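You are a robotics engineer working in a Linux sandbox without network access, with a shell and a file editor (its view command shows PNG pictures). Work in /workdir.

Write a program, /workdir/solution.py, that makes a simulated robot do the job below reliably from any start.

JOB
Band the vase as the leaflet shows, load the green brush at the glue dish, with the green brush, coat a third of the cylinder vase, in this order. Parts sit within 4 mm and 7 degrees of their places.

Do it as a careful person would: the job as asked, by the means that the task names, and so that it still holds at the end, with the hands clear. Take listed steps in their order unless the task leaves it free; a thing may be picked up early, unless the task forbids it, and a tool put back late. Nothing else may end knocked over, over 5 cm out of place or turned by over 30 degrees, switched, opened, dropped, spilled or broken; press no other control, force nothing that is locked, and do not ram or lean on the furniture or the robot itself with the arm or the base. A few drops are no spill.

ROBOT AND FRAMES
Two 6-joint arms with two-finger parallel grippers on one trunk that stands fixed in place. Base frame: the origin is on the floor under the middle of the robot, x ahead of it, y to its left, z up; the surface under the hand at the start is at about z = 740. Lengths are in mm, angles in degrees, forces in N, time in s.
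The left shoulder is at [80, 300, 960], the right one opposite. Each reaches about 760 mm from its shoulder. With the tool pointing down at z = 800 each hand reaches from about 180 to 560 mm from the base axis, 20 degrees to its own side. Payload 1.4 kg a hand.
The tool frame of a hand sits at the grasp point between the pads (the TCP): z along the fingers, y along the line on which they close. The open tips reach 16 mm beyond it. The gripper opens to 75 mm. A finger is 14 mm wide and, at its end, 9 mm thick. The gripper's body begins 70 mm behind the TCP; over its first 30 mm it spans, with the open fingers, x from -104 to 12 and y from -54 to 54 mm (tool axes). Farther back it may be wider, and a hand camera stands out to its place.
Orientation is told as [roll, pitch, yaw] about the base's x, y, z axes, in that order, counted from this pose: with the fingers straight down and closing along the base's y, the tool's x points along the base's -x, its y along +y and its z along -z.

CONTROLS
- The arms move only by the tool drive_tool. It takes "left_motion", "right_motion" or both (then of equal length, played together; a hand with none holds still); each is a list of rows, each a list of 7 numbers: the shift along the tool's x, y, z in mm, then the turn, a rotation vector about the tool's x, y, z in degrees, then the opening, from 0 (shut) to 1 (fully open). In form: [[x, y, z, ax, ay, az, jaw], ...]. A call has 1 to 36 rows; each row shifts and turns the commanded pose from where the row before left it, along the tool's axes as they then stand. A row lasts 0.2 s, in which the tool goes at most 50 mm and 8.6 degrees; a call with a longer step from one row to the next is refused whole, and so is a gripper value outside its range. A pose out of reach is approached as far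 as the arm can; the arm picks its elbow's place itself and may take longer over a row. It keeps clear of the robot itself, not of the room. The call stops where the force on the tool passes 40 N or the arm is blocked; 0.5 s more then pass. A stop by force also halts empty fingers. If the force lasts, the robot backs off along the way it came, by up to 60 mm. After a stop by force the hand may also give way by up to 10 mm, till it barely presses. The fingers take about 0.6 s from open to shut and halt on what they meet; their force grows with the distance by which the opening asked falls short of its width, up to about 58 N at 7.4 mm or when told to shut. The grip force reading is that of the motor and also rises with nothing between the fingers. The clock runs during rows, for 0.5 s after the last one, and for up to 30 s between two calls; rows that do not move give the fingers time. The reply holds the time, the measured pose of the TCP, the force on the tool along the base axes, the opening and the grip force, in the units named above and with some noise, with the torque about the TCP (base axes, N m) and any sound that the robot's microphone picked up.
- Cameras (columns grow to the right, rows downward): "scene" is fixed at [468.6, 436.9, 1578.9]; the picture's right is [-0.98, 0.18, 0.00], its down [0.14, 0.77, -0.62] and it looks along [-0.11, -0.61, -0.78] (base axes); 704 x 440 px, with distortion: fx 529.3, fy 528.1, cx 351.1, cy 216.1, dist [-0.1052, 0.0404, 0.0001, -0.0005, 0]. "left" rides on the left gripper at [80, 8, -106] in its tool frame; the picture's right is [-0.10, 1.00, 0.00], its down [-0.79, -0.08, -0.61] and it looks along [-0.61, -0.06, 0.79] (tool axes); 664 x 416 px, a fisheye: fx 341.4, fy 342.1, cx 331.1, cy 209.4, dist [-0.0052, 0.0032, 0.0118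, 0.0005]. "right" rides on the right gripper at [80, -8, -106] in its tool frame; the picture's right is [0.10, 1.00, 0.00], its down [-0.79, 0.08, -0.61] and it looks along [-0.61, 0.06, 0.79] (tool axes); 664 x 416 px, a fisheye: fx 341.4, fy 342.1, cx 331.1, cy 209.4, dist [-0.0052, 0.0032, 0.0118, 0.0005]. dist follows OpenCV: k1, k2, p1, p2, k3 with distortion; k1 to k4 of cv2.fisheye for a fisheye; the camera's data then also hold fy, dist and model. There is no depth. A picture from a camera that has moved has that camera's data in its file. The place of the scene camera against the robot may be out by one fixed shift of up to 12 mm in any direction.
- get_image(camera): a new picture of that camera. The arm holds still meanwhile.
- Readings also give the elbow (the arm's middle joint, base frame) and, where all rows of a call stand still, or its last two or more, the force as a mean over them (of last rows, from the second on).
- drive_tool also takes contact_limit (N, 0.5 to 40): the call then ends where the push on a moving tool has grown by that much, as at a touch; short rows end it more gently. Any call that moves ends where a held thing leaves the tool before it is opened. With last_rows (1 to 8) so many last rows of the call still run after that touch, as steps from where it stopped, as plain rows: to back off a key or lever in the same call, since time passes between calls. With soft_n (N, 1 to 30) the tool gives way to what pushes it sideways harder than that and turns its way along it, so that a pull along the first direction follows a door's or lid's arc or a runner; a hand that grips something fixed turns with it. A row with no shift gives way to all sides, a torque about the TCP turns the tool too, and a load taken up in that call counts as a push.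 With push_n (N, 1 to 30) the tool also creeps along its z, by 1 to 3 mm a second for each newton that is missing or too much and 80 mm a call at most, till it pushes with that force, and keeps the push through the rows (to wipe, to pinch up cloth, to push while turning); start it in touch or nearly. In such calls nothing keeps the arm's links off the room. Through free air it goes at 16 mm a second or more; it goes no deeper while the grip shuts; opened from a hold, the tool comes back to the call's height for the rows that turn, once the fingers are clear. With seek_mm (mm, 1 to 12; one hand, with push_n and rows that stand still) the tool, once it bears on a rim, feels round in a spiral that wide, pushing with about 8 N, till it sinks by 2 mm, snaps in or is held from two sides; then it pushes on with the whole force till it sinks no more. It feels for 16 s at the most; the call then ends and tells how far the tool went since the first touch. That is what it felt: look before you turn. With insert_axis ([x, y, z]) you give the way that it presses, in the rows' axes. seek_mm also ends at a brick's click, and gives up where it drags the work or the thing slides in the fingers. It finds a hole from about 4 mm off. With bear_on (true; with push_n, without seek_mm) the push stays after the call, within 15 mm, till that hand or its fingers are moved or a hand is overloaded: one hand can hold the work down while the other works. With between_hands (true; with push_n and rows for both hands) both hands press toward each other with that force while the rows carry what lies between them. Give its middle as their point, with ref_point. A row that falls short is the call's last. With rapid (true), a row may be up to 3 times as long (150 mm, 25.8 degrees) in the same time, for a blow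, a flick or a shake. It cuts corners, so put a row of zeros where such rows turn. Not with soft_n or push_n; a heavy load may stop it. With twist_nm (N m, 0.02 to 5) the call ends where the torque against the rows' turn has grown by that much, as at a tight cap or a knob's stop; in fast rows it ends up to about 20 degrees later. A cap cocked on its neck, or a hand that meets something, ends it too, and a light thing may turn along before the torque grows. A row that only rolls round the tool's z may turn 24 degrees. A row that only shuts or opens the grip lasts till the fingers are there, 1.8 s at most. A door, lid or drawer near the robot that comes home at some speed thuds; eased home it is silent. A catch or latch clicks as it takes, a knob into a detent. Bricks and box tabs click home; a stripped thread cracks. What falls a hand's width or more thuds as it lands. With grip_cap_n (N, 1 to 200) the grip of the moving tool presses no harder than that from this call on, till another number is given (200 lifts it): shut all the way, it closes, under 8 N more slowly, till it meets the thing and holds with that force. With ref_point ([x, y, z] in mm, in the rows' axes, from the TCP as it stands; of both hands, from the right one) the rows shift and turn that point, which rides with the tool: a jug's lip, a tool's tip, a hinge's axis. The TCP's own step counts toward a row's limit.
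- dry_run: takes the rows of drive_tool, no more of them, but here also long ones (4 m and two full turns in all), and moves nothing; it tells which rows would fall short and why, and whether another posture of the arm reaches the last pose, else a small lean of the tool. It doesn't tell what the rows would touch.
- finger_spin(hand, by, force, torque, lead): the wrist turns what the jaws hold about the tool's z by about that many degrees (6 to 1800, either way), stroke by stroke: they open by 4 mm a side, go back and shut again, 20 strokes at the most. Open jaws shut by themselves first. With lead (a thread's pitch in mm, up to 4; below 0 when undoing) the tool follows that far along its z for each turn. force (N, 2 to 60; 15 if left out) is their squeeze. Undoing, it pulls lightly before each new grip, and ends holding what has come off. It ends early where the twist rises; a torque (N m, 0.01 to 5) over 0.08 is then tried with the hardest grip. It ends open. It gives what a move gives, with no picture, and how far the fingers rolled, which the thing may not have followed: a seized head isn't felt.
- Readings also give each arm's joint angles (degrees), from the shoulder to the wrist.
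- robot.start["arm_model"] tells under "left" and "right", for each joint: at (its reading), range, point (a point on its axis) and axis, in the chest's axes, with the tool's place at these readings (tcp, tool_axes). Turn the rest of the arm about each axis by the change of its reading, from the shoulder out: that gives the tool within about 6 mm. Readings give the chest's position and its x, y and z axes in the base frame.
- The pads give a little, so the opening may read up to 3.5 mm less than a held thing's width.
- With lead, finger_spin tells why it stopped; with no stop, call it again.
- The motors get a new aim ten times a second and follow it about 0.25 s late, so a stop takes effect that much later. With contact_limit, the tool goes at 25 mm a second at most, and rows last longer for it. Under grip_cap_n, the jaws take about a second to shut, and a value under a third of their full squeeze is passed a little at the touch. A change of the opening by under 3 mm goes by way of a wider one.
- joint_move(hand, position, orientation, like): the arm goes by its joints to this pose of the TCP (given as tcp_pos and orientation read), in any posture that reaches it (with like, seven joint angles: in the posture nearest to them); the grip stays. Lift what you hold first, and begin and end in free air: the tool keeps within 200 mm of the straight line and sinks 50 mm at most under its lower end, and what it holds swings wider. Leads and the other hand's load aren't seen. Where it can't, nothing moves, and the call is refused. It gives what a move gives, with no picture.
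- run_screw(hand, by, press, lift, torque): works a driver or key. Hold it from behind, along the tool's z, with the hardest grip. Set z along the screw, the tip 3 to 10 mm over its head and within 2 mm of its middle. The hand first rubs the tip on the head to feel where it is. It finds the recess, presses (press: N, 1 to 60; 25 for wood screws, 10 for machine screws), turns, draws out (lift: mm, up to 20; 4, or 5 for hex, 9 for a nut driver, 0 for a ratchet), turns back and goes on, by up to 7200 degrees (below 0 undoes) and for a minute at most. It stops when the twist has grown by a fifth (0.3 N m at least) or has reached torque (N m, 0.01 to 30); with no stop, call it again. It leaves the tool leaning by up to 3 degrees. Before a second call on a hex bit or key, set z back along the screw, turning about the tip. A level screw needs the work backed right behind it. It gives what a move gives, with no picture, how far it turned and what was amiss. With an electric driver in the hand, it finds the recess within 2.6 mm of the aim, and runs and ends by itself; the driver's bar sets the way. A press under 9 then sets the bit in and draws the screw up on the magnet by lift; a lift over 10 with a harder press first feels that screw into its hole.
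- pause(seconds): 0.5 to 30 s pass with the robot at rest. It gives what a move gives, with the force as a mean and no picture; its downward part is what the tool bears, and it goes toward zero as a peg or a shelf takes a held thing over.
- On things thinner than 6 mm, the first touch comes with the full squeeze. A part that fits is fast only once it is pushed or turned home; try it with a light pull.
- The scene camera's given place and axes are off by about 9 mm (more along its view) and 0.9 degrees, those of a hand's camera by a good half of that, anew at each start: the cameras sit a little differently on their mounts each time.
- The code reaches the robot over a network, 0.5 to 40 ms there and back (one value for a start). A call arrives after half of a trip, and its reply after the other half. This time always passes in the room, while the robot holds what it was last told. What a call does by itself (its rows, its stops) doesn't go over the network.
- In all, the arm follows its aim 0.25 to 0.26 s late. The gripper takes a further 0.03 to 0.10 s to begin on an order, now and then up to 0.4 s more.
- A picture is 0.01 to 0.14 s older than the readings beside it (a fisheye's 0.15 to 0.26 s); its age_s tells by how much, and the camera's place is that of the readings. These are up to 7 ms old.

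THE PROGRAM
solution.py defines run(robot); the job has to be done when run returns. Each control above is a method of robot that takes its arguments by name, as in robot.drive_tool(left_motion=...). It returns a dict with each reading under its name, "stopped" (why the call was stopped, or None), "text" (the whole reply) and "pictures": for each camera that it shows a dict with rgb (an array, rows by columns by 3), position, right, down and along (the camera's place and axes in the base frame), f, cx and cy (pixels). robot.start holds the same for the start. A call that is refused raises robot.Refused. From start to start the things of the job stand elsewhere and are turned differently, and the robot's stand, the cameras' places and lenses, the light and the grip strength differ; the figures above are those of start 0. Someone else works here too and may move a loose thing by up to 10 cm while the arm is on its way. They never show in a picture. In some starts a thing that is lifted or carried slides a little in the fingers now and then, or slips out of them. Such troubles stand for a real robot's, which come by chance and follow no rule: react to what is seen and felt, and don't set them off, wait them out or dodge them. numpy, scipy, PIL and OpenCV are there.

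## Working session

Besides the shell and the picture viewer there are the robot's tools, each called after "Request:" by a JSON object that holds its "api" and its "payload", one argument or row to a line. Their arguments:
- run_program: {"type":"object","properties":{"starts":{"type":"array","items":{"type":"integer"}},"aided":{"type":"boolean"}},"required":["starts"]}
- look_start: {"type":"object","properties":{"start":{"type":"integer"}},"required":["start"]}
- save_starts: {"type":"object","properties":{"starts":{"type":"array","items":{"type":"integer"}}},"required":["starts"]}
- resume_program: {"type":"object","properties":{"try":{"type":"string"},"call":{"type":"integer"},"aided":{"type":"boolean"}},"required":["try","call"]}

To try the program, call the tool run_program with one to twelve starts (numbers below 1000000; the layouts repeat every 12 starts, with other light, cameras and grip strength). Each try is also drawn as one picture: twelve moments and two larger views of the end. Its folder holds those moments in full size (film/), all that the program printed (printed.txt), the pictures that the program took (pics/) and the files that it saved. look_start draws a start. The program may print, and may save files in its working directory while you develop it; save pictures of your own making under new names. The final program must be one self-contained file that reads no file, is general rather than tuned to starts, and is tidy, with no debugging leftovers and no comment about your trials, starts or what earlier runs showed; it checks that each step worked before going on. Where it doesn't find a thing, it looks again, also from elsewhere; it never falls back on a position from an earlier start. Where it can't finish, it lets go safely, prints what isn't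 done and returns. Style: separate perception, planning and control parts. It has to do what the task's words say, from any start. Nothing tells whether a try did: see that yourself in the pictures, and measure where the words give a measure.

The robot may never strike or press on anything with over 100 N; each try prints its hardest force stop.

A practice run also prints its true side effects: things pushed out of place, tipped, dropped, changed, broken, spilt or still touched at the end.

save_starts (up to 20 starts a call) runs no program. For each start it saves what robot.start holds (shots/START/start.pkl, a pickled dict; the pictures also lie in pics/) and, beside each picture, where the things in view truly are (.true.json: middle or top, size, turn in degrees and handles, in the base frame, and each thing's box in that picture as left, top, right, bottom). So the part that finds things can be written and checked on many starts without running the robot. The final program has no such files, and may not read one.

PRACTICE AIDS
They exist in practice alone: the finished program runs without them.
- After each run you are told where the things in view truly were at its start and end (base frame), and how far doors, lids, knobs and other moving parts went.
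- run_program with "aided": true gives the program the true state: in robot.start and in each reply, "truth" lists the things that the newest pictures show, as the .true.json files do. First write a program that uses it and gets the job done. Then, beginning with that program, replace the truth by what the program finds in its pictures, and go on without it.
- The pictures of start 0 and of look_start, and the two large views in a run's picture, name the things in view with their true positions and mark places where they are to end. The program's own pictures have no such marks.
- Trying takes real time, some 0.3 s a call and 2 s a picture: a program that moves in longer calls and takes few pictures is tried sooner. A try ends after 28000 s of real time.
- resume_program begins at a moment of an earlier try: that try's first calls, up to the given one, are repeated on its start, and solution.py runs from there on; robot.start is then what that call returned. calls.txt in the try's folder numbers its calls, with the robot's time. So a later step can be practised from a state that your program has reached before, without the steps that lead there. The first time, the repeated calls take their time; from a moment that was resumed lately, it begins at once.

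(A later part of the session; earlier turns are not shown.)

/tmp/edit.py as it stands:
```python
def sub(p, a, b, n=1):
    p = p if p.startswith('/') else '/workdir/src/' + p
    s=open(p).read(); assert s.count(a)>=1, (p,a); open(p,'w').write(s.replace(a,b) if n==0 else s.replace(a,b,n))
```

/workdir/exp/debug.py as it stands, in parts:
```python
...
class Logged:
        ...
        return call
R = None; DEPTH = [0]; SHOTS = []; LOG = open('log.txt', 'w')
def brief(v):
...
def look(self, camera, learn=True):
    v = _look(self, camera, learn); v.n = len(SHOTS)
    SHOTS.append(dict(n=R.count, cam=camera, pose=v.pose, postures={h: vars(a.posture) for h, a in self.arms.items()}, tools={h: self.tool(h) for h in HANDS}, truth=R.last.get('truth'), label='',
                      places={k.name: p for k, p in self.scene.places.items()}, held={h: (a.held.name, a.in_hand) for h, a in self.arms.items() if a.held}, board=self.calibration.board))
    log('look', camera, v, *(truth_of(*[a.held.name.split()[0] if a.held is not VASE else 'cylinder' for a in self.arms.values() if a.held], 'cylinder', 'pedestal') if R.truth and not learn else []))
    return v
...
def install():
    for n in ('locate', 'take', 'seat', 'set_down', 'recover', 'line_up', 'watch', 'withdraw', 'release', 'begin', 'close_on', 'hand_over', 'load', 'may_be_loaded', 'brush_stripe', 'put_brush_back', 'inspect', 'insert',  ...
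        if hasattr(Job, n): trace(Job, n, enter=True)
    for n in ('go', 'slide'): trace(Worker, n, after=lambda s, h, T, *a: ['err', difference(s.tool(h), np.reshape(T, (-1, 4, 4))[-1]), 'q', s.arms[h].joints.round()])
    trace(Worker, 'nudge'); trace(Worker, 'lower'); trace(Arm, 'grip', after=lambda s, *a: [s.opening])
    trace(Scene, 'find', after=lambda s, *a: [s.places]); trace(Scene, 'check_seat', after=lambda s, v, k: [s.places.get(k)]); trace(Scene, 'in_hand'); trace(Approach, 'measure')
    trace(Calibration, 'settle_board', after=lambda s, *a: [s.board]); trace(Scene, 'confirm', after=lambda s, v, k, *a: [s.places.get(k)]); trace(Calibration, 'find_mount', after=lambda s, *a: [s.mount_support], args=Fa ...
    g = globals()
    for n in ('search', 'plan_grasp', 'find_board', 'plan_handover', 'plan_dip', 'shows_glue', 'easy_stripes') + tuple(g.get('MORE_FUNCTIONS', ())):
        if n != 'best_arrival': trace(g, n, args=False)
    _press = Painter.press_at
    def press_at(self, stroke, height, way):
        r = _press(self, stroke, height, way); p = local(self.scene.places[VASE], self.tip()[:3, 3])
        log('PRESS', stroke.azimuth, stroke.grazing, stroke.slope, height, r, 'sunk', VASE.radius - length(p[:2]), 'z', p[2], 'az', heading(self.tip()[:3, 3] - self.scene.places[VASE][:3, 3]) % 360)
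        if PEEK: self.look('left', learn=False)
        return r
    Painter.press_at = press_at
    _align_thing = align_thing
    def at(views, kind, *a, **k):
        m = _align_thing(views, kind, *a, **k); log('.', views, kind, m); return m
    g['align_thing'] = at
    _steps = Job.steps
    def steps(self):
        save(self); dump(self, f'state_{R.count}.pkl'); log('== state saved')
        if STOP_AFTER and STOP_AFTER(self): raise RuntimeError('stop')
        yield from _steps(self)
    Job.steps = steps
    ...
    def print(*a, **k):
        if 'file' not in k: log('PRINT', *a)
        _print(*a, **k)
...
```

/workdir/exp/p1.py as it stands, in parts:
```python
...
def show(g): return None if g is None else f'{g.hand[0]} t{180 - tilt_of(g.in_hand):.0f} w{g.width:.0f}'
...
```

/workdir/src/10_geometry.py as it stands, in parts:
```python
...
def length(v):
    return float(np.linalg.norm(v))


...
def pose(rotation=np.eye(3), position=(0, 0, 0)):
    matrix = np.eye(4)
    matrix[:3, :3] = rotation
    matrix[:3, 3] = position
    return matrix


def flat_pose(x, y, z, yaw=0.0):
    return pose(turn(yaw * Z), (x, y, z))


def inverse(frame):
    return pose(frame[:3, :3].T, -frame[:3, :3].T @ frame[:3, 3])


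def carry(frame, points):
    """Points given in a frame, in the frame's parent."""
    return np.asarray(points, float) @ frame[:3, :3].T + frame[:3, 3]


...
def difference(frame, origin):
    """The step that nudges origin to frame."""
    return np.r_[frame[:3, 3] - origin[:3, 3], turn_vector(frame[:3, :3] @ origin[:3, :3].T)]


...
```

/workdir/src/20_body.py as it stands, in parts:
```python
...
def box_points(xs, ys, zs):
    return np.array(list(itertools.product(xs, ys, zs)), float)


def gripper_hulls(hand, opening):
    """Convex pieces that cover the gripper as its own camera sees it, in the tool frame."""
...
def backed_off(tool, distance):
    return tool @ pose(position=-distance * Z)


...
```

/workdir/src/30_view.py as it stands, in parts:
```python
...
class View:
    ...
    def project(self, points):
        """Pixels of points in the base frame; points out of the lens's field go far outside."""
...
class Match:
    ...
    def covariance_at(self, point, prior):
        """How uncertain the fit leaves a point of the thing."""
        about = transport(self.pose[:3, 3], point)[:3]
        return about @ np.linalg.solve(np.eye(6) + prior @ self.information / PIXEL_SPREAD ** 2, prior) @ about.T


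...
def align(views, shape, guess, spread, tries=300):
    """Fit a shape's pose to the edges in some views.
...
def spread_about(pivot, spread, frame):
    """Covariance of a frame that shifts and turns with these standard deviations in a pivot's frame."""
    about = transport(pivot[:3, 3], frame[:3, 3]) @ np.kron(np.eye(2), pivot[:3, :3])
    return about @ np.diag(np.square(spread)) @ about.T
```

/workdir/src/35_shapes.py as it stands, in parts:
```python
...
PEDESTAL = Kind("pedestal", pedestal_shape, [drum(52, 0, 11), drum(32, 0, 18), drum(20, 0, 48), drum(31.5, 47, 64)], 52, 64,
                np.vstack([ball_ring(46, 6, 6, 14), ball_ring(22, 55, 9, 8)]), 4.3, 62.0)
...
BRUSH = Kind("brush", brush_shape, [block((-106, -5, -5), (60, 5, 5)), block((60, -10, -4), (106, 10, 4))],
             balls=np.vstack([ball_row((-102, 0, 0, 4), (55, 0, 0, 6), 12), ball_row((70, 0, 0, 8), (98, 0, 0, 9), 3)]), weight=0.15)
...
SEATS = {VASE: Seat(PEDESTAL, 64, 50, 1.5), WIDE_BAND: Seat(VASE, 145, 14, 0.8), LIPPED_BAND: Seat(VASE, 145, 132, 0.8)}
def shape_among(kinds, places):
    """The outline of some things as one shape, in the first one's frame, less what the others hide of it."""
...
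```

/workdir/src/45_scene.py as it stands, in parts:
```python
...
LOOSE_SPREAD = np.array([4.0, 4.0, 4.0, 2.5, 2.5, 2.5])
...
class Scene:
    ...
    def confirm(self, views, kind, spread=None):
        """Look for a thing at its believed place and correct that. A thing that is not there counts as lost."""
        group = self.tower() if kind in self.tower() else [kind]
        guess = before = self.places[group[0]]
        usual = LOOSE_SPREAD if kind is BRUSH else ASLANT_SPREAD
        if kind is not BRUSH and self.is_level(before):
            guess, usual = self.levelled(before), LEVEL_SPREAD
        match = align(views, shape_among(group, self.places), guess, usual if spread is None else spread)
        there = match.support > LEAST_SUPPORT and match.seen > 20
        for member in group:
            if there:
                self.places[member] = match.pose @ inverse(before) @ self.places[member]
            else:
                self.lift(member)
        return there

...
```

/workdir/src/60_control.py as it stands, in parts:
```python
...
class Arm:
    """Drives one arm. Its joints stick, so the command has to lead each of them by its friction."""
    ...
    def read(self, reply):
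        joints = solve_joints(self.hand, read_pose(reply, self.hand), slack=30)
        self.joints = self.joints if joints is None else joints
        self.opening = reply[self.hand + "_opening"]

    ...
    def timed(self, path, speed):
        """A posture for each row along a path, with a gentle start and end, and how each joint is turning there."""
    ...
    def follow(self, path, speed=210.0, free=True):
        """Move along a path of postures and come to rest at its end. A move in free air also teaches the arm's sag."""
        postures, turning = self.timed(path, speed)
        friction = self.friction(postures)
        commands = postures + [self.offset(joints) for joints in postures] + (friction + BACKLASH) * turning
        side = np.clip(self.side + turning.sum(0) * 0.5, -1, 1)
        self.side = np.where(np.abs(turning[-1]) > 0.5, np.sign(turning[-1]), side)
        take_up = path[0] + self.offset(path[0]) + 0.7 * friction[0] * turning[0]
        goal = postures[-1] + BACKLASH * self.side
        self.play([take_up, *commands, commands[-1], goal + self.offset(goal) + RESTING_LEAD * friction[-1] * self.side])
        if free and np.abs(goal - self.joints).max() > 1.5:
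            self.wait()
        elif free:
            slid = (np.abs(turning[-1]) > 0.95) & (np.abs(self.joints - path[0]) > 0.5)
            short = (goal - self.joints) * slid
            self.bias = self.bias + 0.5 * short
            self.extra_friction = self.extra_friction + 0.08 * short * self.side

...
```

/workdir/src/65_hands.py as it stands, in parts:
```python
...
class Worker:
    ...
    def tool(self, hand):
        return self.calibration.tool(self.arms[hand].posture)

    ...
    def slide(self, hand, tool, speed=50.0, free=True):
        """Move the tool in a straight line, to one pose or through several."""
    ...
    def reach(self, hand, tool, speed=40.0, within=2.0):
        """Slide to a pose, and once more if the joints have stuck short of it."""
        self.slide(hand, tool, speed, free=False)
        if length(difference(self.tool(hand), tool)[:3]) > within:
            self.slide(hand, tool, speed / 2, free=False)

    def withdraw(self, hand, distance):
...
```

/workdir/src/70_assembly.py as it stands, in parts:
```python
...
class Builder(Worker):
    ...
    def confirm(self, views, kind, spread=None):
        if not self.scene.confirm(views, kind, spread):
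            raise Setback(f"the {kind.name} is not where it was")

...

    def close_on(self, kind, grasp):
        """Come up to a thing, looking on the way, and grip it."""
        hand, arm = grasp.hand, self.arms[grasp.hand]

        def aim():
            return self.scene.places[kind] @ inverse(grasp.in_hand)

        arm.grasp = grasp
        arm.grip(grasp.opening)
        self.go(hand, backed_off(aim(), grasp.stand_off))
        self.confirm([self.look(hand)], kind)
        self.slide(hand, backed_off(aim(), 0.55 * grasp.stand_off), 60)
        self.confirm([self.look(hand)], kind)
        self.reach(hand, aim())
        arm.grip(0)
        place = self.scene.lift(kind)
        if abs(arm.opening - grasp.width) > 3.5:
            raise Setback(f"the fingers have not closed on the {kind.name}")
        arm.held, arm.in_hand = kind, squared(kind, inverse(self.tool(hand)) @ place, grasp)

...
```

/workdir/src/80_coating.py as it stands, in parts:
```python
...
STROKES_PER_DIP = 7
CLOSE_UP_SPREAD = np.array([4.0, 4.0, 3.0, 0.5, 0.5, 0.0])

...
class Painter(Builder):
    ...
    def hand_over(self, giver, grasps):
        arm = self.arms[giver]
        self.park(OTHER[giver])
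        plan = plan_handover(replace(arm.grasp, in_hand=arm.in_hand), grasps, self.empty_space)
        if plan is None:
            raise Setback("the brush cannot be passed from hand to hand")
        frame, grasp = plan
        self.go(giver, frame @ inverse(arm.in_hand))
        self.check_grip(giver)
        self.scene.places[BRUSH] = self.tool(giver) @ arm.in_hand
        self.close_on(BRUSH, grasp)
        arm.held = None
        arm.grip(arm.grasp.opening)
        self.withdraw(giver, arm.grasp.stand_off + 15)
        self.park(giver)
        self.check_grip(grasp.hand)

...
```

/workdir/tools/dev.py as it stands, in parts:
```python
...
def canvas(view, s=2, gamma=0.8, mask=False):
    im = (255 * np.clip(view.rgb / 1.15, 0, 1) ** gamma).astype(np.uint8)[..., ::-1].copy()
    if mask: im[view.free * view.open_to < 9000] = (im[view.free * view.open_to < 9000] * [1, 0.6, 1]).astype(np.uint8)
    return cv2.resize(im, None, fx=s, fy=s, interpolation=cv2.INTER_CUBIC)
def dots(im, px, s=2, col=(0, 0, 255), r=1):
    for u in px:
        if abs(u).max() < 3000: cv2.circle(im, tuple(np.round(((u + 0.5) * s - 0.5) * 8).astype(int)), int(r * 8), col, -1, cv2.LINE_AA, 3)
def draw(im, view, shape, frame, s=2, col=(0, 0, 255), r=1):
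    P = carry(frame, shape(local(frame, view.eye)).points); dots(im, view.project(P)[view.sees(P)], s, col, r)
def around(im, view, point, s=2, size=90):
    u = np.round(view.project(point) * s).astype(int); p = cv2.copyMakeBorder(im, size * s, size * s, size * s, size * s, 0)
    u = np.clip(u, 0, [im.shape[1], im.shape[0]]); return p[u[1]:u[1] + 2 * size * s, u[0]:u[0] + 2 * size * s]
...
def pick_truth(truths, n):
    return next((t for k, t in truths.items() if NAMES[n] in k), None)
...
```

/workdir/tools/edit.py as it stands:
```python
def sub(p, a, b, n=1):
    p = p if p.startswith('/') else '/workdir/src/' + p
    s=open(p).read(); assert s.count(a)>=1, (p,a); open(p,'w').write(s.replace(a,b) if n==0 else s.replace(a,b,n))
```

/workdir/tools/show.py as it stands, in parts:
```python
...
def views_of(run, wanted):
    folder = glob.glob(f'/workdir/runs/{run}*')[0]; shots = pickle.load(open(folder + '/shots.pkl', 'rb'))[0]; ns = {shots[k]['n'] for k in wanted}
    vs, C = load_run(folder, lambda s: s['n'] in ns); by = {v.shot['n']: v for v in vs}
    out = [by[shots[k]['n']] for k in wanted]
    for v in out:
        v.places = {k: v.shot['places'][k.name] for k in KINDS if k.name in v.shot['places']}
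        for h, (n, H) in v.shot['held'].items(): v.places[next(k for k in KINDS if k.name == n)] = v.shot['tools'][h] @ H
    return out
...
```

View /tmp/a.png

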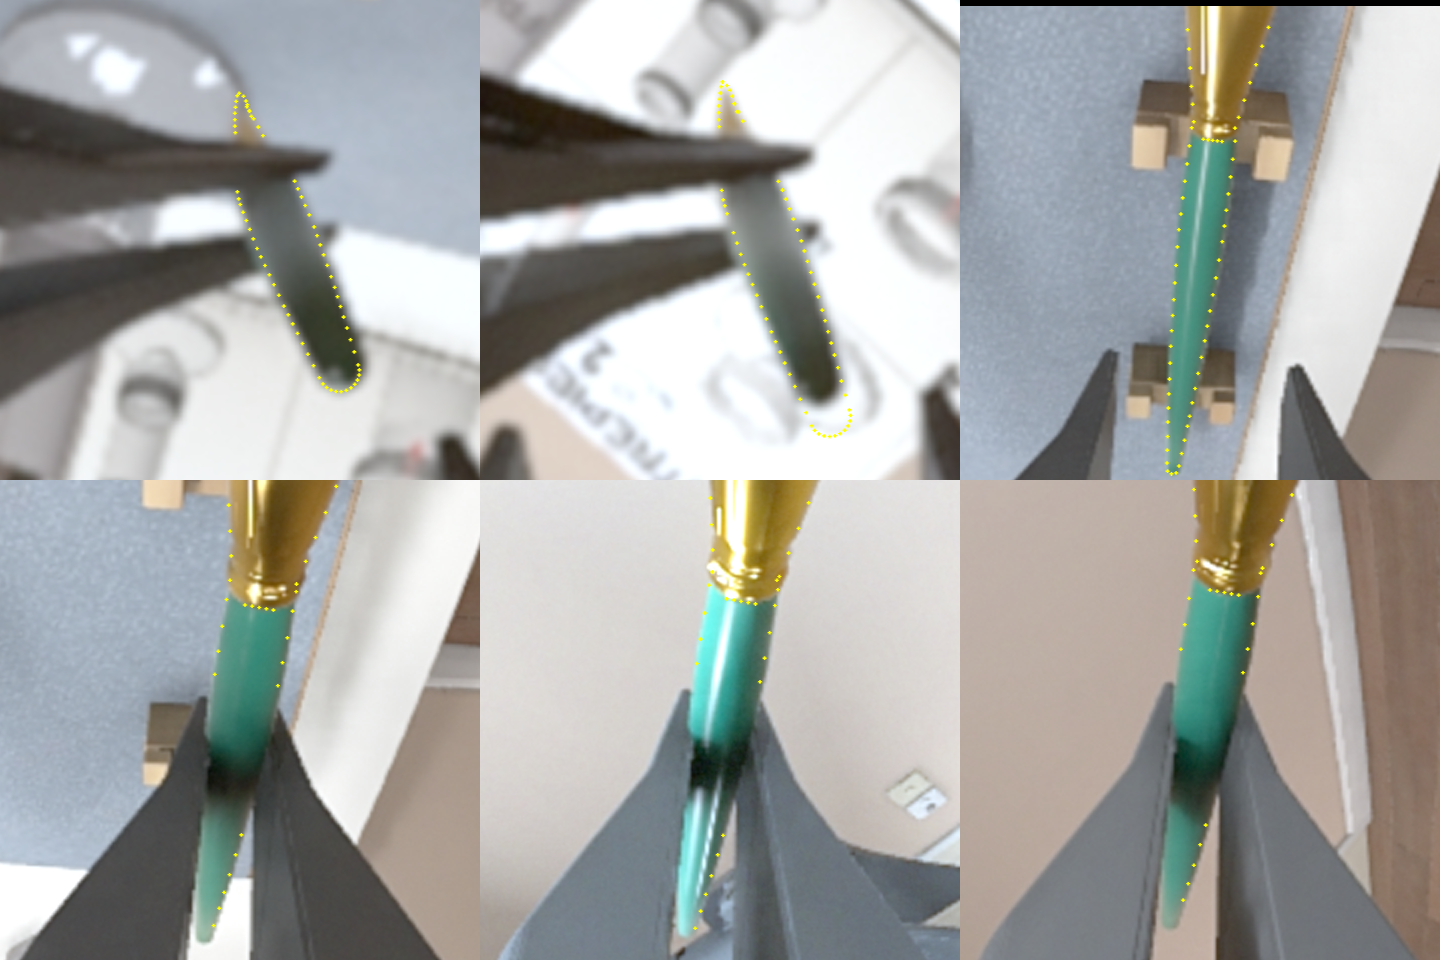

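```bash
cd /workdir && python - <<'EOF'
exec(open('/workdir/tools/edit.py').read())
sub('70_assembly.py', "def close_on(self, kind, grasp):", "def close_on(self, kind, grasp, spread=None):")
sub('70_assembly.py', """        self.confirm([self.look(hand)], kind)
        self.slide(hand, backed_off(aim(), 0.55 * grasp.stand_off), 60)
        self.confirm([self.look(hand)], kind)
""", """        self.confirm([self.look(hand)], kind, spread)
        self.slide(hand, backed_off(aim(), 0.55 * grasp.stand_off), 60)
        self.confirm([self.look(hand)], kind, spread)
""")
sub('80_coating.py', "        self.close_on(BRUSH, grasp)\n", "        self.close_on(BRUSH, grasp, spread_about(self.tool(giver), PASSING_SPREAD, self.scene.places[BRUSH]))\n")
sub('80_coating.py', "CLOSE_UP_SPREAD =", "PASSING_SPREAD = np.array([3.0, 3.0, 4.0, 1.2, 4.0, 1.2])\nCLOSE_UP_SPREAD =")
sub('45_scene.py', "usual if spread is None else spread)", "usual if spread is None else spread, 500)")
sub('65_hands.py', """        self.slide(hand, tool, speed, free=False)
        if length(difference(self.tool(hand), tool)[:3]) > within:
            self.slide(hand, tool, speed / 2, free=False)
""", """        self.slide(hand, tool, speed)
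        if length(difference(self.tool(hand), tool)[:3]) > within:
            self.slide(hand, tool, speed / 2, free=False)
""")
sub('60_control.py', """            slid = (np.abs(turning[-1]) > 0.95) & (np.abs(self.joints - path[0]) > 0.5)
            short = (goal - self.joints) * slid
""", """            short = (goal - self.joints) * (np.abs(turning[-1]) > 0.9)
""")
p='/workdir/exp/debug.py'
sub(p, "    _align_thing = align_thing\n", """    _follow = Arm.follow
    def follow(self, path, speed=210.0, free=True):
        b, x = self.bias, self.extra_friction; turning = self.timed(path, speed)[1][-1]; _follow(self, path, speed, free)
        print(json.dumps(dict(n=R.count, hand=self.hand, speed=speed, free=free, held=self.held and self.held.name, **{k: np.round(v, 3).tolist() for k, v in dict(start=path[0], goal=path[-1], got=self.joints, side=self.side, turning=turning, bias=b, extra=x, command=self.command).items()})), file=MOVES, flush=True)
    Arm.follow = follow
    _align_thing = align_thing
""")
sub(p, "R = None; DEPTH", "import json; MOVES = open('moves.jsonl', 'w')\nR = None; DEPTH")
EOF
tools/mk.sh "RESUME='/workdir/runs/024_start57/state_142.pkl'; PEEK=True; MOST_SETBACKS=2" "STOP_AFTER=lambda j: j.coat.to_do is not None and j.coat.charge <= 4"
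```

```text
(no output)
```

Request:
{"api": "resume_program", "payload": {
  "try": "024_start57",
  "call": 142,
  "aided": true
}}

```text
start 57: the program ran to its end; ended at 415 s after 56 calls; force stops 0; side effects: dressed brush is still touched; picture: runs/027_start57/film.png
truly, at the start (base frame, mm): glass pedestal middle [512.0, -98.0, 780.0], turned 177.0 degrees; cylinder vase middle [573.0, 2.0, 820.0], turned -138.0 degrees; wide rhinestone band middle [317.0, -116.0, 758.0], turned -41.0 degrees; lipped rhinestone band middle [392.0, -202.0, 756.0], turned -46.0 degrees; green brush middle [449.0, 5.0, 771.0], turned -138.0 degrees; glue dish middle [734.0, 169.0, 753.0], turned -82.0 degrees; vase project board middle [493.0, -62.0, 756.0], turned -138.0 degrees; vase leaflet middle [688.0, -264.0, 873.0], turned -145.0 degrees
truly, at the end (base frame, mm): glass pedestal middle [512.0, -98.0, 780.0], turned 178.0 degrees; cylinder vase middle [512.0, -99.0, 870.0], turned -151.0 degrees; wide rhinestone band middle [511.0, -100.0, 822.0], turned -61.0 degrees; lipped rhinestone band middle [511.0, -100.0, 938.0], turned -39.0 degrees; green brush middle [397.0, 11.0, 887.0], turned -29.0 degrees; glue dish middle [735.0, 169.0, 753.0], turned -82.0 degrees; vase project board middle [494.0, -62.0, 756.0], turned -138.0 degrees; vase leaflet middle [688.0, -264.0, 873.0], turned -145.0 degrees
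()
    ~~~~~~~~^^
  File "solution.py", line 2490, in work
    name, action = next(((name, action) for name, done, action in self.steps() if not done), (None, None))
                   ~~~~^^^^^^^^^^^^^^^^^^^^^^^^^^^^^^^^^^^^^^^^^^^^^^^^^^^^^^^^^^^^^^^^^^^^^^^^^^^^^^^^^^^
  File "solution.py", line 2490, in <genexpr>
    name, action = next(((name, action) for name, done, action in self.steps() if not done), (None, None))
                                                                  ~~~~~~~~~~^^
  File "solution.py", line 2616, in steps
    if STOP_AFTER and STOP_AFTER(self): raise RuntimeError('stop')
                                        ^^^^^^^^^^^^^^^^^^^^^^^^^^
RuntimeError: stop

sim time 414.8 calls 198 pics 18 cpu 36
```

```bash
cd /workdir; cut -c1-200 runs/027_start57/log.txt | sed -n '22,130p' | grep -v "state saved\| \. (V"; python tools/show.py 027 /tmp/a.png 1 200 6 7 8 9 10 11
```

```text
 154  310.4  > hand_over right (Grasp(left tilt90 [-13.77   0.    61.06] off70 open40) Grasp(left tilt90 [-13.77   0.    61.06] off70 open40))
 154  310.4   plan_handover = (<396.1,66.4,870.7 t50.1 y-66> Grasp(left tilt90 [-13.77   0.    61.06] off70 open40)) cpu9.1
 155  324.0   go right <393.7,68.2,872.2 t56.8 y-52> = None err [ 0.04  1.94 -4.52 -0.18  0.78 -0.21] q [ 52.  24. 125. -29.  83. -60.]
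 156  324.0   look right V3 glas:[512.0, -98.0, 780.0]t0 cyli:[513.0, -98.0, 870.0]t0 gree:[393.0, 77.0, 864.0]t48
 156  324.0   in_hand (V3) brush <393.8,70.1,867.7 t56.2 y-52> <3.2,-0.5,0.6 t16.6 y1> = <3.9,-0.8,0.2 t17.5 y1>
 156  324.0   > close_on brush Grasp(left tilt90 [-13.77   0.    61.06] off70 open40) arr(6, 6)
 157  325.4    grip Arm 40.00 = None 40.10
 158  329.7    go left <353.3,184.0,910.6 t66.1 y174> = None err [-0.39  0.53 -1.89  0.6  -0.11  0.31] q [  5.   9. 131.  20. 153.  22.]
 159  329.7    look left V4
 159  329.7    confirm (V4) brush arr(6, 6) = True <396.8,69.6,865.2 t49.0 y-67>
 160  331.8    slide left <362.1,159.3,894.5 t67.5 y175> 60 = None err [-1.   -1.08  1.41 -0.32 -0.05 -0.34] q [  0.  13. 134.   5. 152.  13.]
 161  331.8    look left V5
 161  331.8    confirm (V5) brush arr(6, 6) = True <392.1,77.8,866.0 t49.1 y-67>
 162  334.0    slide left <366.2,133.1,879.5 t68.2 y176> 40.00 = None err [-0.32  0.58 -0.24 -0.1   0.1  -0.35] q [ -4.  16. 137. -11. 150.   4.]
 163  335.4    grip Arm 0 = None 7.30
 164  336.5   grip Arm 34.00 = None 33.50
 164  336.5   > withdraw right 75.00
 166  344.1   go right <275.0,-320.0,985.0 t0.0 y180> = None err [-5.27 -1.59 -0.06  0.27  0.02  0.62] q [ -4.  -5. 109.  74.  89.  -6.]
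 167  344.1   look left V6 glas:[512.0, -98.0, 780.0]t0 cyli:[513.0, -98.0, 870.0]t0 gree:[393.0, 77.0, 864.0]t48
 167  344.1   in_hand (V6) brush <367.1,133.4,879.6 t68.5 y176> <-12.8,0.0,61.3 t90.0 y-180> = <-12.2,-0.5,63.7 t89.6 y-177>
 167  344.1 > load
 167  344.1  plan_dip = <-9.2,-27.2,11.3 t22.0 y-109>
 168  349.1  go left <614.7,184.2,857.9 t58.7 y168> = None err [-0.22 -0.54 -0.68 -0.17 -0.23 -0.31] q [-12.  40. 100. -15.  88.   4.]
 169  349.1  look left V7
 169  349.1  confirm (V7) glue dish None = True <742.5,159.6,740.1 t0.6 y97>
 169  349.1  in_hand (V7) brush <614.7,183.9,857.5 t58.9 y168> <-12.2,-0.5,63.7 t89.6 y-177> = <-12.1,-1.0,63.6 t90.0 y-179>
 170  351.8  slide left (<614.4,186.1,846.6 t59.1 y168> <614.4,186.1,811.6 t59.1 y168>) 40 = None err [ 1.05 -0.65  0.72 -0.07 -0.21  0.1 ] q [-12.  46. 102. -24.  88.   3.]
 172  355.5  slide left <614.4,186.1,857.6 t59.1 y168> 50 = None err [ 3.57 -0.13  4.4  -0.18 -0.64  0.32] q [-12.  39. 100. -16.  88.   3.]
 172  355.5  > may_be_loaded
 174  361.2     (board not matched)
 174  361.2   look right V8
 175  366.0   go right <275.0,-320.0,985.0 t0.0 y180> = None err [-1.67 -0.75 -0.49  0.16  0.33  0.22] q [ -4.  -4. 108.  74.  89.  -5.]
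 175  366.0   shows_glue = True
 175  366.0  may_be_loaded = True
 175  366.0 > brush_stripe
 175  366.0  easy_stripes = (12 24 36 48 60 72 84 96) cpu5.0
 176  376.0  go left <565.0,115.7,944.7 t72.5 y81> = None err [ 2.13  0.85 -0.    0.89 -0.16  0.32] q [ -5.  62.  36.  74. 161.  83.]
 177  376.0  look left V9 glas:[512.0, -98.0, 780.0]t0 cyli:[513.0, -98.0, 870.0]t0 gree:[560.0, 53.0, 936.0]t90
 177  376.0  confirm (V9) vase [4.  4.  3.  0.5 0.5 0. ] = True <511.3,-109.7,794.5 t0.6 y0>
 177  376.0  in_hand (V9) brush <567.2,116.5,944.7 t71.6 y82> <-12.1,-1.0,63.6 t90.0 y-179> = <-11.9,-0.8,64.1 t89.8 y-178>
 178  379.4  slide left (<552.7,66.1,937.1 t72.6 y82> <538.0,63.0,937.1 t72.6 y82>) 40 = None err [ 0.5   0.85 -0.13  0.01 -0.39  0.29] q [-11.  47.  68.  38. 159.  64.]
 178  379.4  PRESS 12 -14 8 120.00 True sunk 3.34 z 119.88 az 10.08
 179  379.4  look left V10 glas:[512.0, -98.0, 780.0]t0 cyli:[510.0, -99.0, 871.0]t3 gree:[535.0, 1.0, 930.0]t90
 180  382.7  slide left (<533.8,62.9,861.1 t72.6 y82>) 40 = None err [ 7.01  0.84  1.15 -0.15 -2.01  0.18] q [-11.  53.  76.  24. 159.  65.]
 180  382.7  PRESS 12 -14 8 44.00 True sunk 0.52 z 45.48 az 8.66
 181  382.7  look left V11 glas:[512.0, -98.0, 780.0]t0 cyli:[511.0, -98.0, 870.0]t0 gree:[538.0, 1.0, 856.0]t92
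 182  385.4  slide left (<552.2,66.8,861.1 t72.6 y82> <561.6,113.0,867.3 t72.6 y82>) 70 = None err [ 0.66  0.48  0.56  0.11 -0.06  0.02] q [ -5.  62.  55.  54. 161.  83.]
 182  385.4 > brush_stripe
 183  389.7  go left <457.3,118.5,943.3 t72.6 y137> = None err [-0.68  0.91 -1.17 -0.07  0.32 -0.16] q [ -7.  16. 123. -13. 145.  23.]
 184  389.7  look left V12 glas:[512.0, -98.0, 780.0]t0 cyli:[511.0, -98.0, 870.0]t0 gree:[481.0, 62.0, 935.0]t79
 184  389.7  confirm (V12) vase [4.  4.  3.  0.5 0.5 0. ] = True <512.4,-109.9,794.9 t0.3 y0>
 184  389.7  in_hand (V12) brush <456.6,119.5,942.1 t72.6 y138> <-11.9,-0.8,64.1 t89.8 y-178> = <-11.8,-0.6,64.9 t89.7 y-178>
 185  392.9  slide left (<469.2,72.4,937.8 t72.6 y137> <459.2,61.3,937.8 t72.6 y137>) 40 = None err [ 2.05  1.27 -0.97  0.07 -0.17  0.61] q [-16.  19. 122. -21. 137.  16.]
 186  394.2  slide left (<457.2,59.0,937.8 t72.6 y137>) 40 = None err [ 0.99  0.9   0.95  0.01 -0.52  0.26] q [-16.  18. 122. -21. 137.  16.]
 186  394.2  PRESS 48 -25 8 120.00 True sunk 5.81 z 121.44 az 45.09
 187  394.2  look left V13 glas:[512.0, -98.0, 780.0]t0 cyli:[507.0, -103.0, 872.0]t6 gree:[484.0, 3.0, 932.0]t80
 188  397.5  slide left (<456.9,59.1,861.8 t72.6 y137>) 40 = None err [ 6.52  0.94  4.53 -0.08 -1.98  1.05] q [-16.  31. 126. -39. 136.  16.]
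 188  397.5  PRESS 48 -25 8 44.00 True sunk -0.62 z 51.03 az 33.86
 189  397.5  look left V14 glas:[512.0, -98.0, 780.0]t0 cyli:[512.0, -99.0, 870.0]t0 gree:[492.0, 4.0, 863.0]t81
 190  400.2  slide left (<469.3,72.8,861.8 t72.6 y137> <457.3,119.8,868.1 t72.6 y137>) 70 = None err [ 0.46  0.97 -0.26  0.1  -0.41  0.08] q [ -7.  27. 128. -30. 145.  24.]
 190  400.2 > brush_stripe
 191  404.2  go left <339.8,38.9,981.0 t62.6 y158> = None err [-0.57 -0.49 -1.75 -0.39 -0.1  -0.42] q [-46. -12. 137.  -4.  76.  -9.]
 192  404.2  look left V15 glas:[512.0, -98.0, 780.0]t0 cyli:[512.0, -99.0, 870.0]t0 gree:[394.0, 10.0, 959.0]t83
 192  404.2  confirm (V15) vase [4.  4.  3.  0.5 0.5 0. ] = True <515.8,-111.0,797.9 t0.6 y0>
 192  404.2  in_hand (V15) brush <339.2,38.4,979.2 t62.9 y158> <-11.8,-0.6,64.9 t89.7 y-178> = <-13.4,-0.1,65.4 t89.3 y-177>
 193  407.5  slide left (<378.6,6.9,970.3 t61.3 y158> <377.1,-8.0,970.3 t61.3 y158>) 40 = None err [ 0.42  3.72 -2.47  0.62  0.08  0.67] q [-47.   3. 125.  -4.  74.  -9.]
 194  408.8  slide left (<376.7,-11.0,970.3 t61.3 y158>) 40 = None err [ 0.87  2.83 -1.72  0.46  0.07  0.5 ] q [-48.   4. 124.  -4.  74. -10.]
 194  408.8  PRESS 84 -25 18 120.00 True sunk 3.37 z 117.28 az 79.16
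 195  408.8  look left V16 glas:[512.0, -98.0, 780.0]t0 cyli:[512.0, -103.0, 872.0]t4 gree:[434.0, -33.0, 947.0]t83
 196  412.1  slide left (<376.3,-10.8,894.3 t61.3 y158>) 40 = None err [ 3.35  4.54  0.04  0.89 -0.24  1.38] q [-48.  13. 133. -22.  73. -10.]
 196  412.1  PRESS 84 -25 18 44.00 True sunk -1.18 z 43.18 az 73.22
 197  412.1  look left V17 glas:[512.0, -98.0, 780.0]t0 cyli:[512.0, -99.0, 870.0]t0 gree:[437.0, -30.0, 875.0]t84
 198  414.8  slide left (<378.3,7.6,894.3 t61.3 y158> <342.4,37.6,908.2 t61.3 y158>) 70 = None err [-0.23 -0.42 -0.83  0.08  0.1   0.22] q [-47.  -1. 145. -21.  75.  -9.]
 198  414.8 Traceback (most recent call last):
  File "solution.py", line 2642, in run
    job.work()
    ~~~~~~~~^^
  File "solution.py", line 2490, in work
    name, action = next(((name, action) for name, done, action in self.steps() if not done), (None, None))
                   ~~~~^^^^^^^^^^^^^^^^^^^^^^^^^^^^^^^^^^^^^^^^^^^^^^^^^^^^^^^^^^^^^^^^^^^^^^^^^^^^^^^^^^^
  File "solution.py", line 2490, in <genexpr>
    name, action = next(((name, action) for name, done, action in self.steps() if not done), (None, None))
                                                                  ~~~~~~~~~~^^
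  File "solution.py", line 2616, in steps
    if STOP_AFTER and STOP_AFTER(self): raise RuntimeError('stop')
                                        ^^^^^^^^^^^^^^^^^^^^^^^^^^
RuntimeError: stop

 198  414.8 END {leaflet:<633.0,-197.5,740.0 t0.0 y-146> glue dish:<742.5,159.6,740.1 t0.6 y97> pedestal:<515.6,-110.6,747.9 t0.6 y0> vase:<515.8,-111.0,797.9 t0.6 y0> wide band:<515.9,-111.1,811.9 t0
```

View /tmp/a.png

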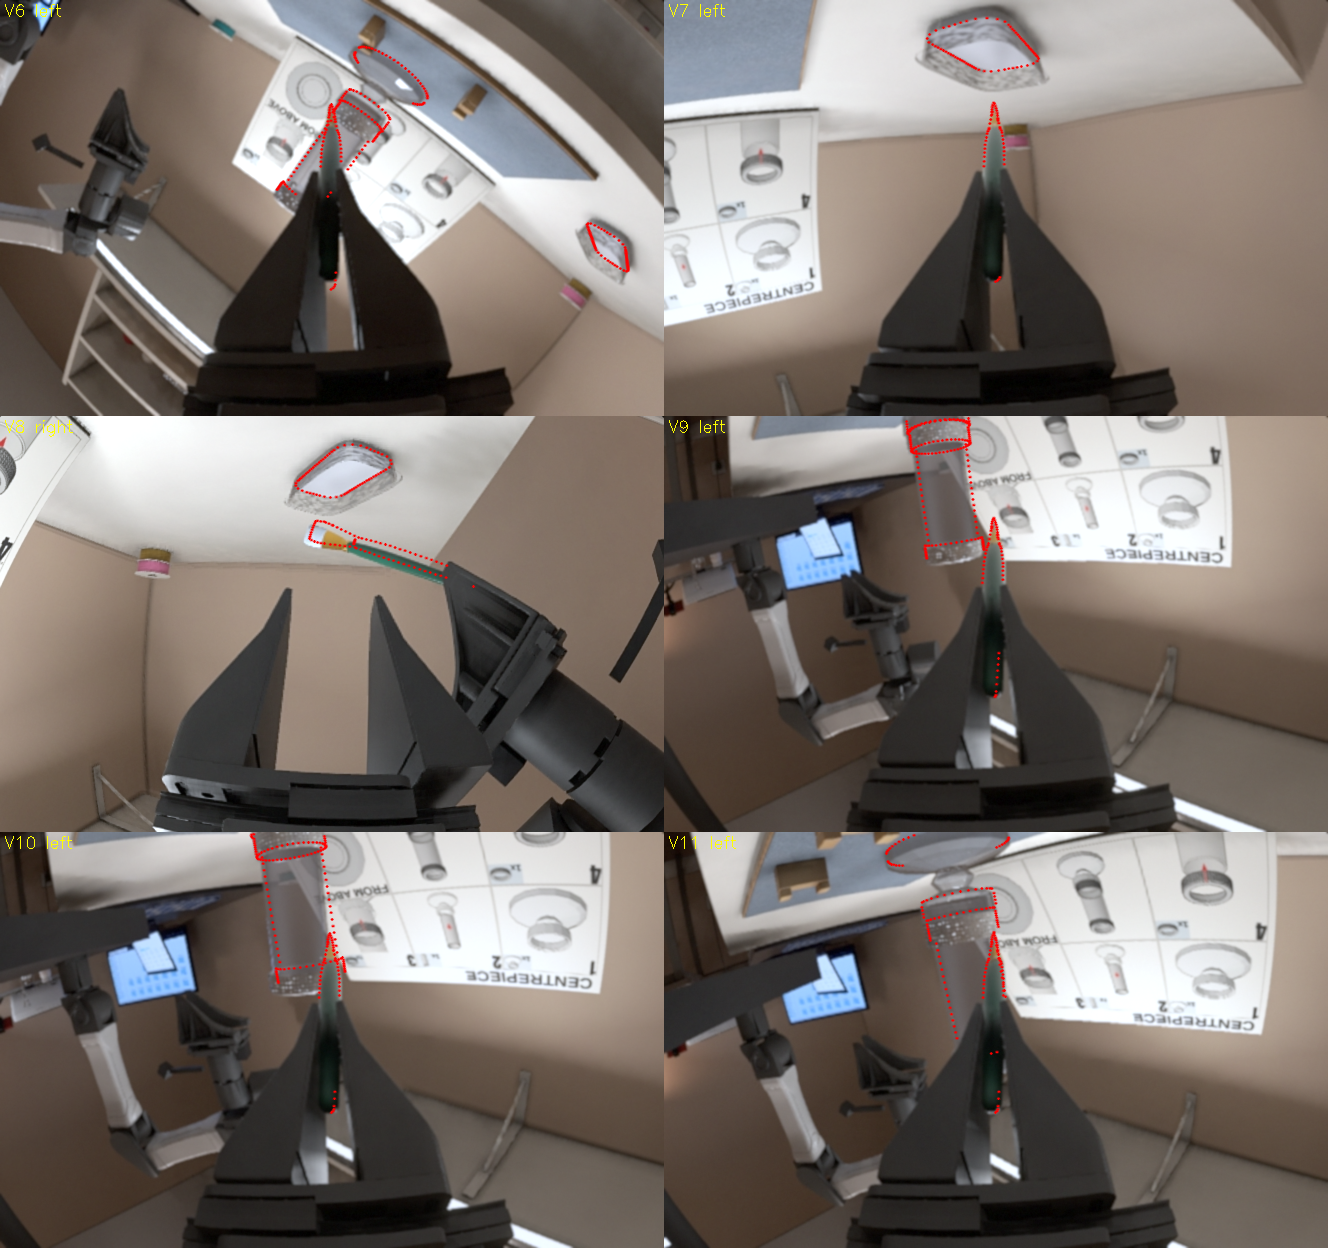

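```bash
cd /workdir && ls -l --time-style=full-iso runs/027_start57/state_1{42,67,75,82,98}.pkl | awk '{print $7,$9}'; cat > /tmp/t4.py <<'EOF'
__name__='m'; exec(open('/workdir/tools/show.py').read())
tiles=[]
for v in views_of('027',[9,12,15]):
    pl=v.places; P=pl[PEDESTAL]; G=[PEDESTAL,*SEATS]; tb=pick_truth(v.truths,'brush'); tv=pick_truth(v.truths,'vase')
    print('brush believed',pl[BRUSH][:3,3],'true',tb['centre'],'vase true',tv['centre'],'=> vase foot in this view', pl[BRUSH][:3,3]+np.array(tv['centre'])-tb['centre']-72.5*Z, 'eye',v.eye)
    for sp in (4,10):
        m=align([v],shape_among(G,pl),flat_pose(*P[:2,3],748),(sp,sp,sp,.5,.5,0),800); C=m.covariance_at(m.pose[:3,3],np.diag(np.square([20,20,20,.5,.5,0]))); print('  ',sp,round(m.support,2),m.seen,carry(m.pose,50*Z),np.sqrt(np.linalg.eigvalsh(C)))
    im=canvas(v,4,0.6); draw(im,v,shape_among(G,pl),m.pose,4,(0,255,255),1.2)
    tiles.append(around(im,v,carry(P,125*Z),4,90)[:,110:-110])
cv2.imwrite('/tmp/a.png',np.hstack(tiles))
EOF
python /tmp/t4.py
```

```text
13:36:17.181123792 runs/027_start57/state_142.pkl
13:38:52.847914447 runs/027_start57/state_167.pkl
13:39:59.645009585 runs/027_start57/state_175.pkl
13:41:07.549255635 runs/027_start57/state_182.pkl
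13:43:07.443999872 runs/027_start57/state_198.pkl
brush believed [564.34  52.38 936.09] true [560.0, 53.0, 936.0] vase true [513.0, -98.0, 870.0] => vase foot in this view [517.34 -98.62 797.59] eye [580.71 236.74 904.18]
   4 0.37 171 [ 511.24 -109.92  794.38] [0.27 0.39 1.68]
   10 0.36 171 [ 512.96 -103.96  796.4 ] [0.29 0.38 1.66]
brush believed [481.45  59.65 934.23] true [481.0, 62.0, 935.0] vase true [511.0, -98.0, 870.0] => vase foot in this view [ 511.45 -100.35  796.73] eye [409.35 229.86 899.01]
   4 0.53 132 [ 512.41 -109.88  794.9 ] [0.23 0.43 1.36]
   10 0.53 132 [ 512.45 -109.96  794.89] [0.23 0.43 1.36]
brush believed [392.9    5.22 960.14] true [394.0, 10.0, 959.0] vase true [512.0, -99.0, 870.0] => vase foot in this view [ 510.9  -103.78  798.64] eye [233.59 106.43 956.94]
   4 0.44 218 [ 515.72 -110.95  797.93] [0.24 0.38 2.07]
   10 0.44 218 [ 516.18 -111.25  797.74] [0.24 0.37 2.06]
```

View /tmp/a.png

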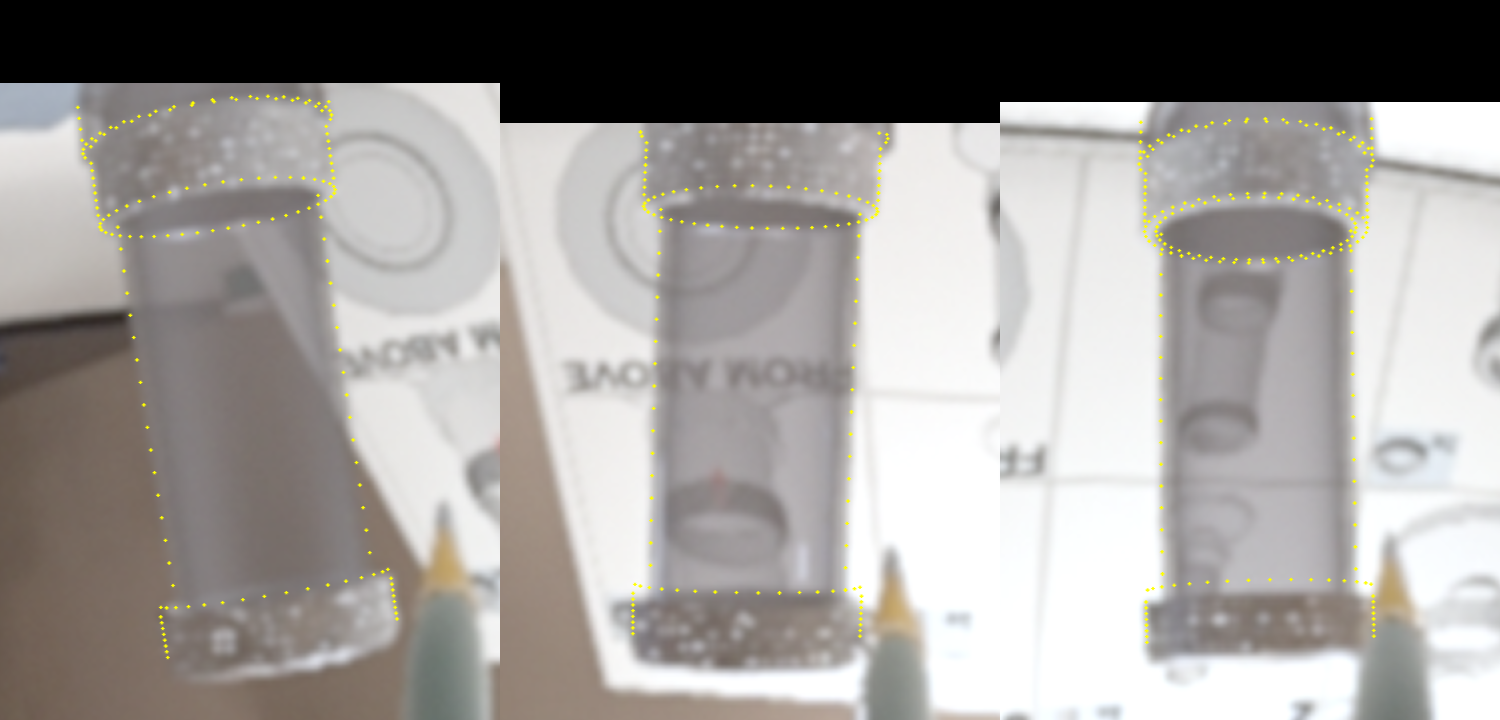

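```bash
cd /workdir && cat > /tmp/t5.py <<'EOF'
__name__='m'; exec(open('/workdir/tools/show.py').read())
v,w=views_of('027',[8,7]); P=v.places[BRUSH]; L=v.shot['tools']['left']
m=align([v],BRUSH.shape,P,LOOSE_SPREAD*[1.5,1.5,1.5,.4,.4,.4],1000); print(m.support, difference(m.pose,P))
G=m.pose@inverse(P); s=5
im=canvas(v,s,0.45); draw(im,v,BRUSH.shape,m.pose,s,(0,255,255),1.2)
for h in gripper_hulls('left',7.3)[:4]: dots(im,v.project(carry(G@L,h)),s,(0,0,255),2)
dots(im,v.project(carry(G@L,box_points((0,7.5,-104),(-54,54),(-70,)))),s,(255,0,0),2)
a=around(im,v,carry(m.pose,-40*X),s,150)[400:1150]
im=canvas(w,s,0.4); draw(im,w,BRUSH.shape,w.places[BRUSH],s,(0,255,255),1.2); b=im[80*s:300*s,290*s:370*s]; im=canvas(w,s,0.4); c=im[80*s:300*s,290*s:370*s]
cv2.imwrite('/tmp/a.png',a); cv2.imwrite('/tmp/b.png',np.hstack([b,c]))
EOF
python /tmp/t5.py
```

```text
0.6098826085436729 [ 5.97 -3.25  3.81 -0.03  0.28 -0.05]
```

View /tmp/a.png

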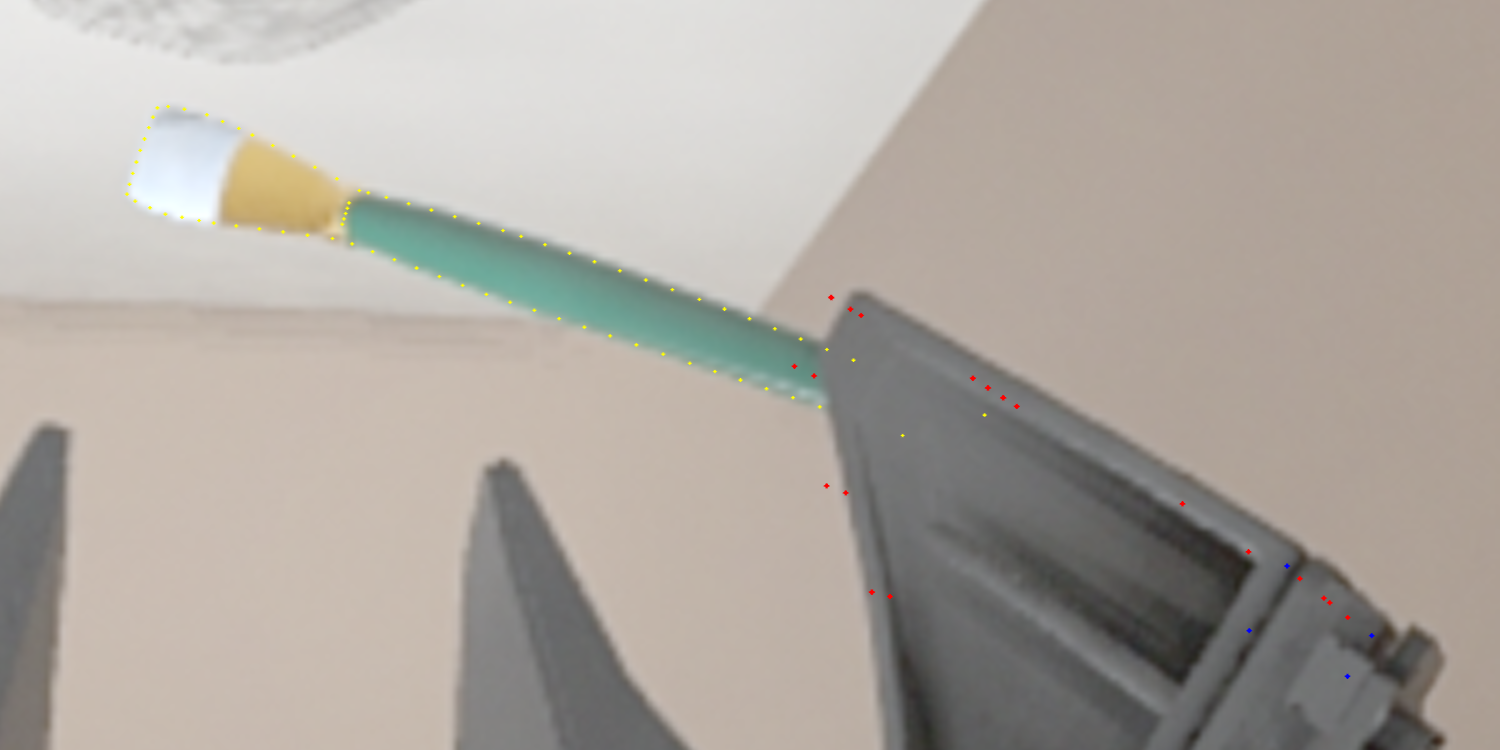

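View /tmp/b.png

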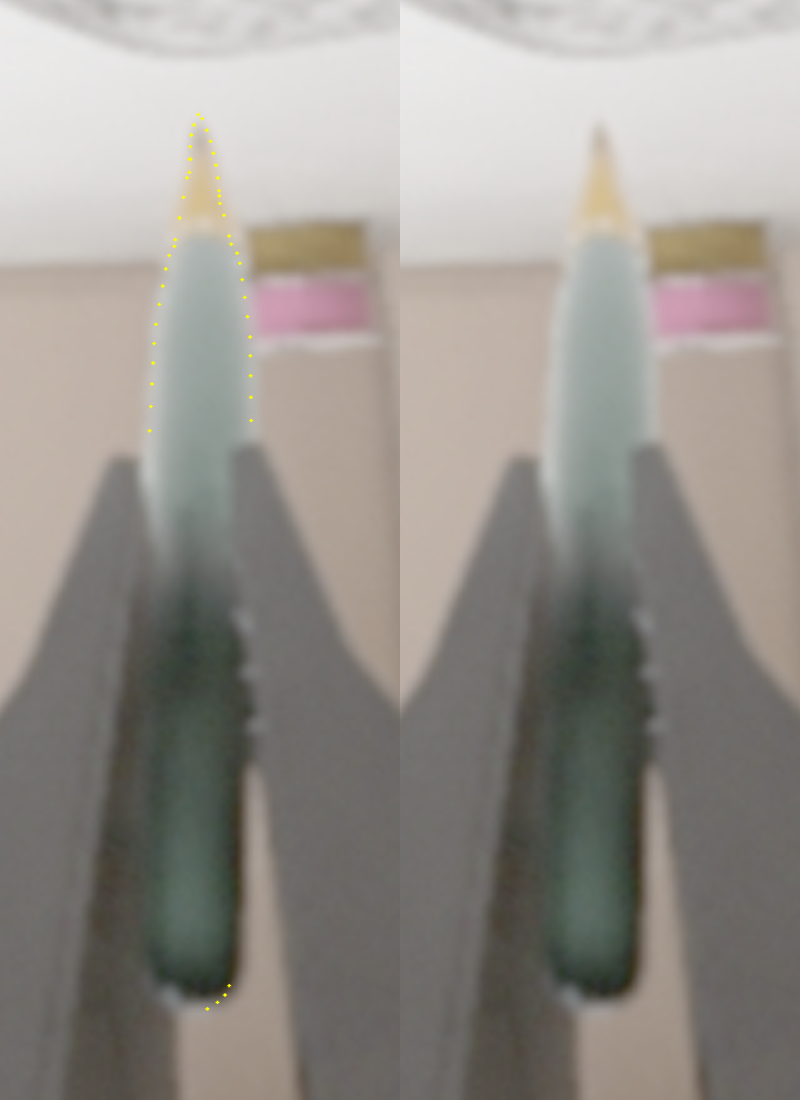

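```bash
cd /workdir && ls -l --time-style=full-iso runs/027_start57/pics/*.png | tail -19 | awk '{print $7,$9}' | sed 's/runs.*pics.//' | paste - - ; for r in runs/024_start5*; do echo $r $(ls -l --time-style=full-iso $r/state_3.pkl $r/log.txt $r/film.png| awk '{print substr($7,1,8)}'); tail -1 $r/calls.txt; done; uptime; ps aux --sort=-%cpu | head -5 | cut -c1-150
```

```text
00:00:00.000000000 172_left.png	00:00:00.000000000 178_right.png
00:00:00.000000000 180_right.png	00:00:00.000000000 185_right.png
00:00:00.000000000 188_right.png	00:00:00.000000000 191_left.png
00:00:00.000000000 193_left.png	00:00:00.000000000 200_left.png
00:00:00.000000000 202_left.png	00:00:00.000000000 207_right.png
00:00:00.000000000 211_left.png	00:00:00.000000000 213_left.png
00:00:00.000000000 215_left.png	00:00:00.000000000 219_left.png
00:00:00.000000000 222_left.png	00:00:00.000000000 224_left.png
00:00:00.000000000 227_left.png	00:00:00.000000000 231_left.png
00:00:00.000000000 233_left.png	
runs/024_start51 00:00:00 12:39:26 12:08:27
263 734.5 s drive_tool
runs/024_start54 00:00:00 12:18:37 12:08:26
123 253.8 s drive_tool
runs/024_start57 00:00:00 12:20:05 12:08:24
144 287.3 s drive_tool
runs/024_start58 00:00:00 12:19:17 12:08:26
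143 275.1 s drive_tool
 13:46:16 up  6:06,  0 users,  load average: 0.13, 0.10, 0.12
USER       PID %CPU %MEM    VSZ   RSS TTY      STAT START   TIME COMMAND
agent     7726  100  0.1   7112  4212 ?        R    13:46   0:00 ps aux --sort=-%cpu
root      7342  0.3  0.0      0     0 ?        I    13:26   0:04 [kdamond.0]
root         1  0.3  0.3  68204 13768 ?        S<Ll 07:39   1:18 /process_api --firecracker-init --addr 0.0.0.0:2024 --max-ws-buffer-size 32768 --bloc
```

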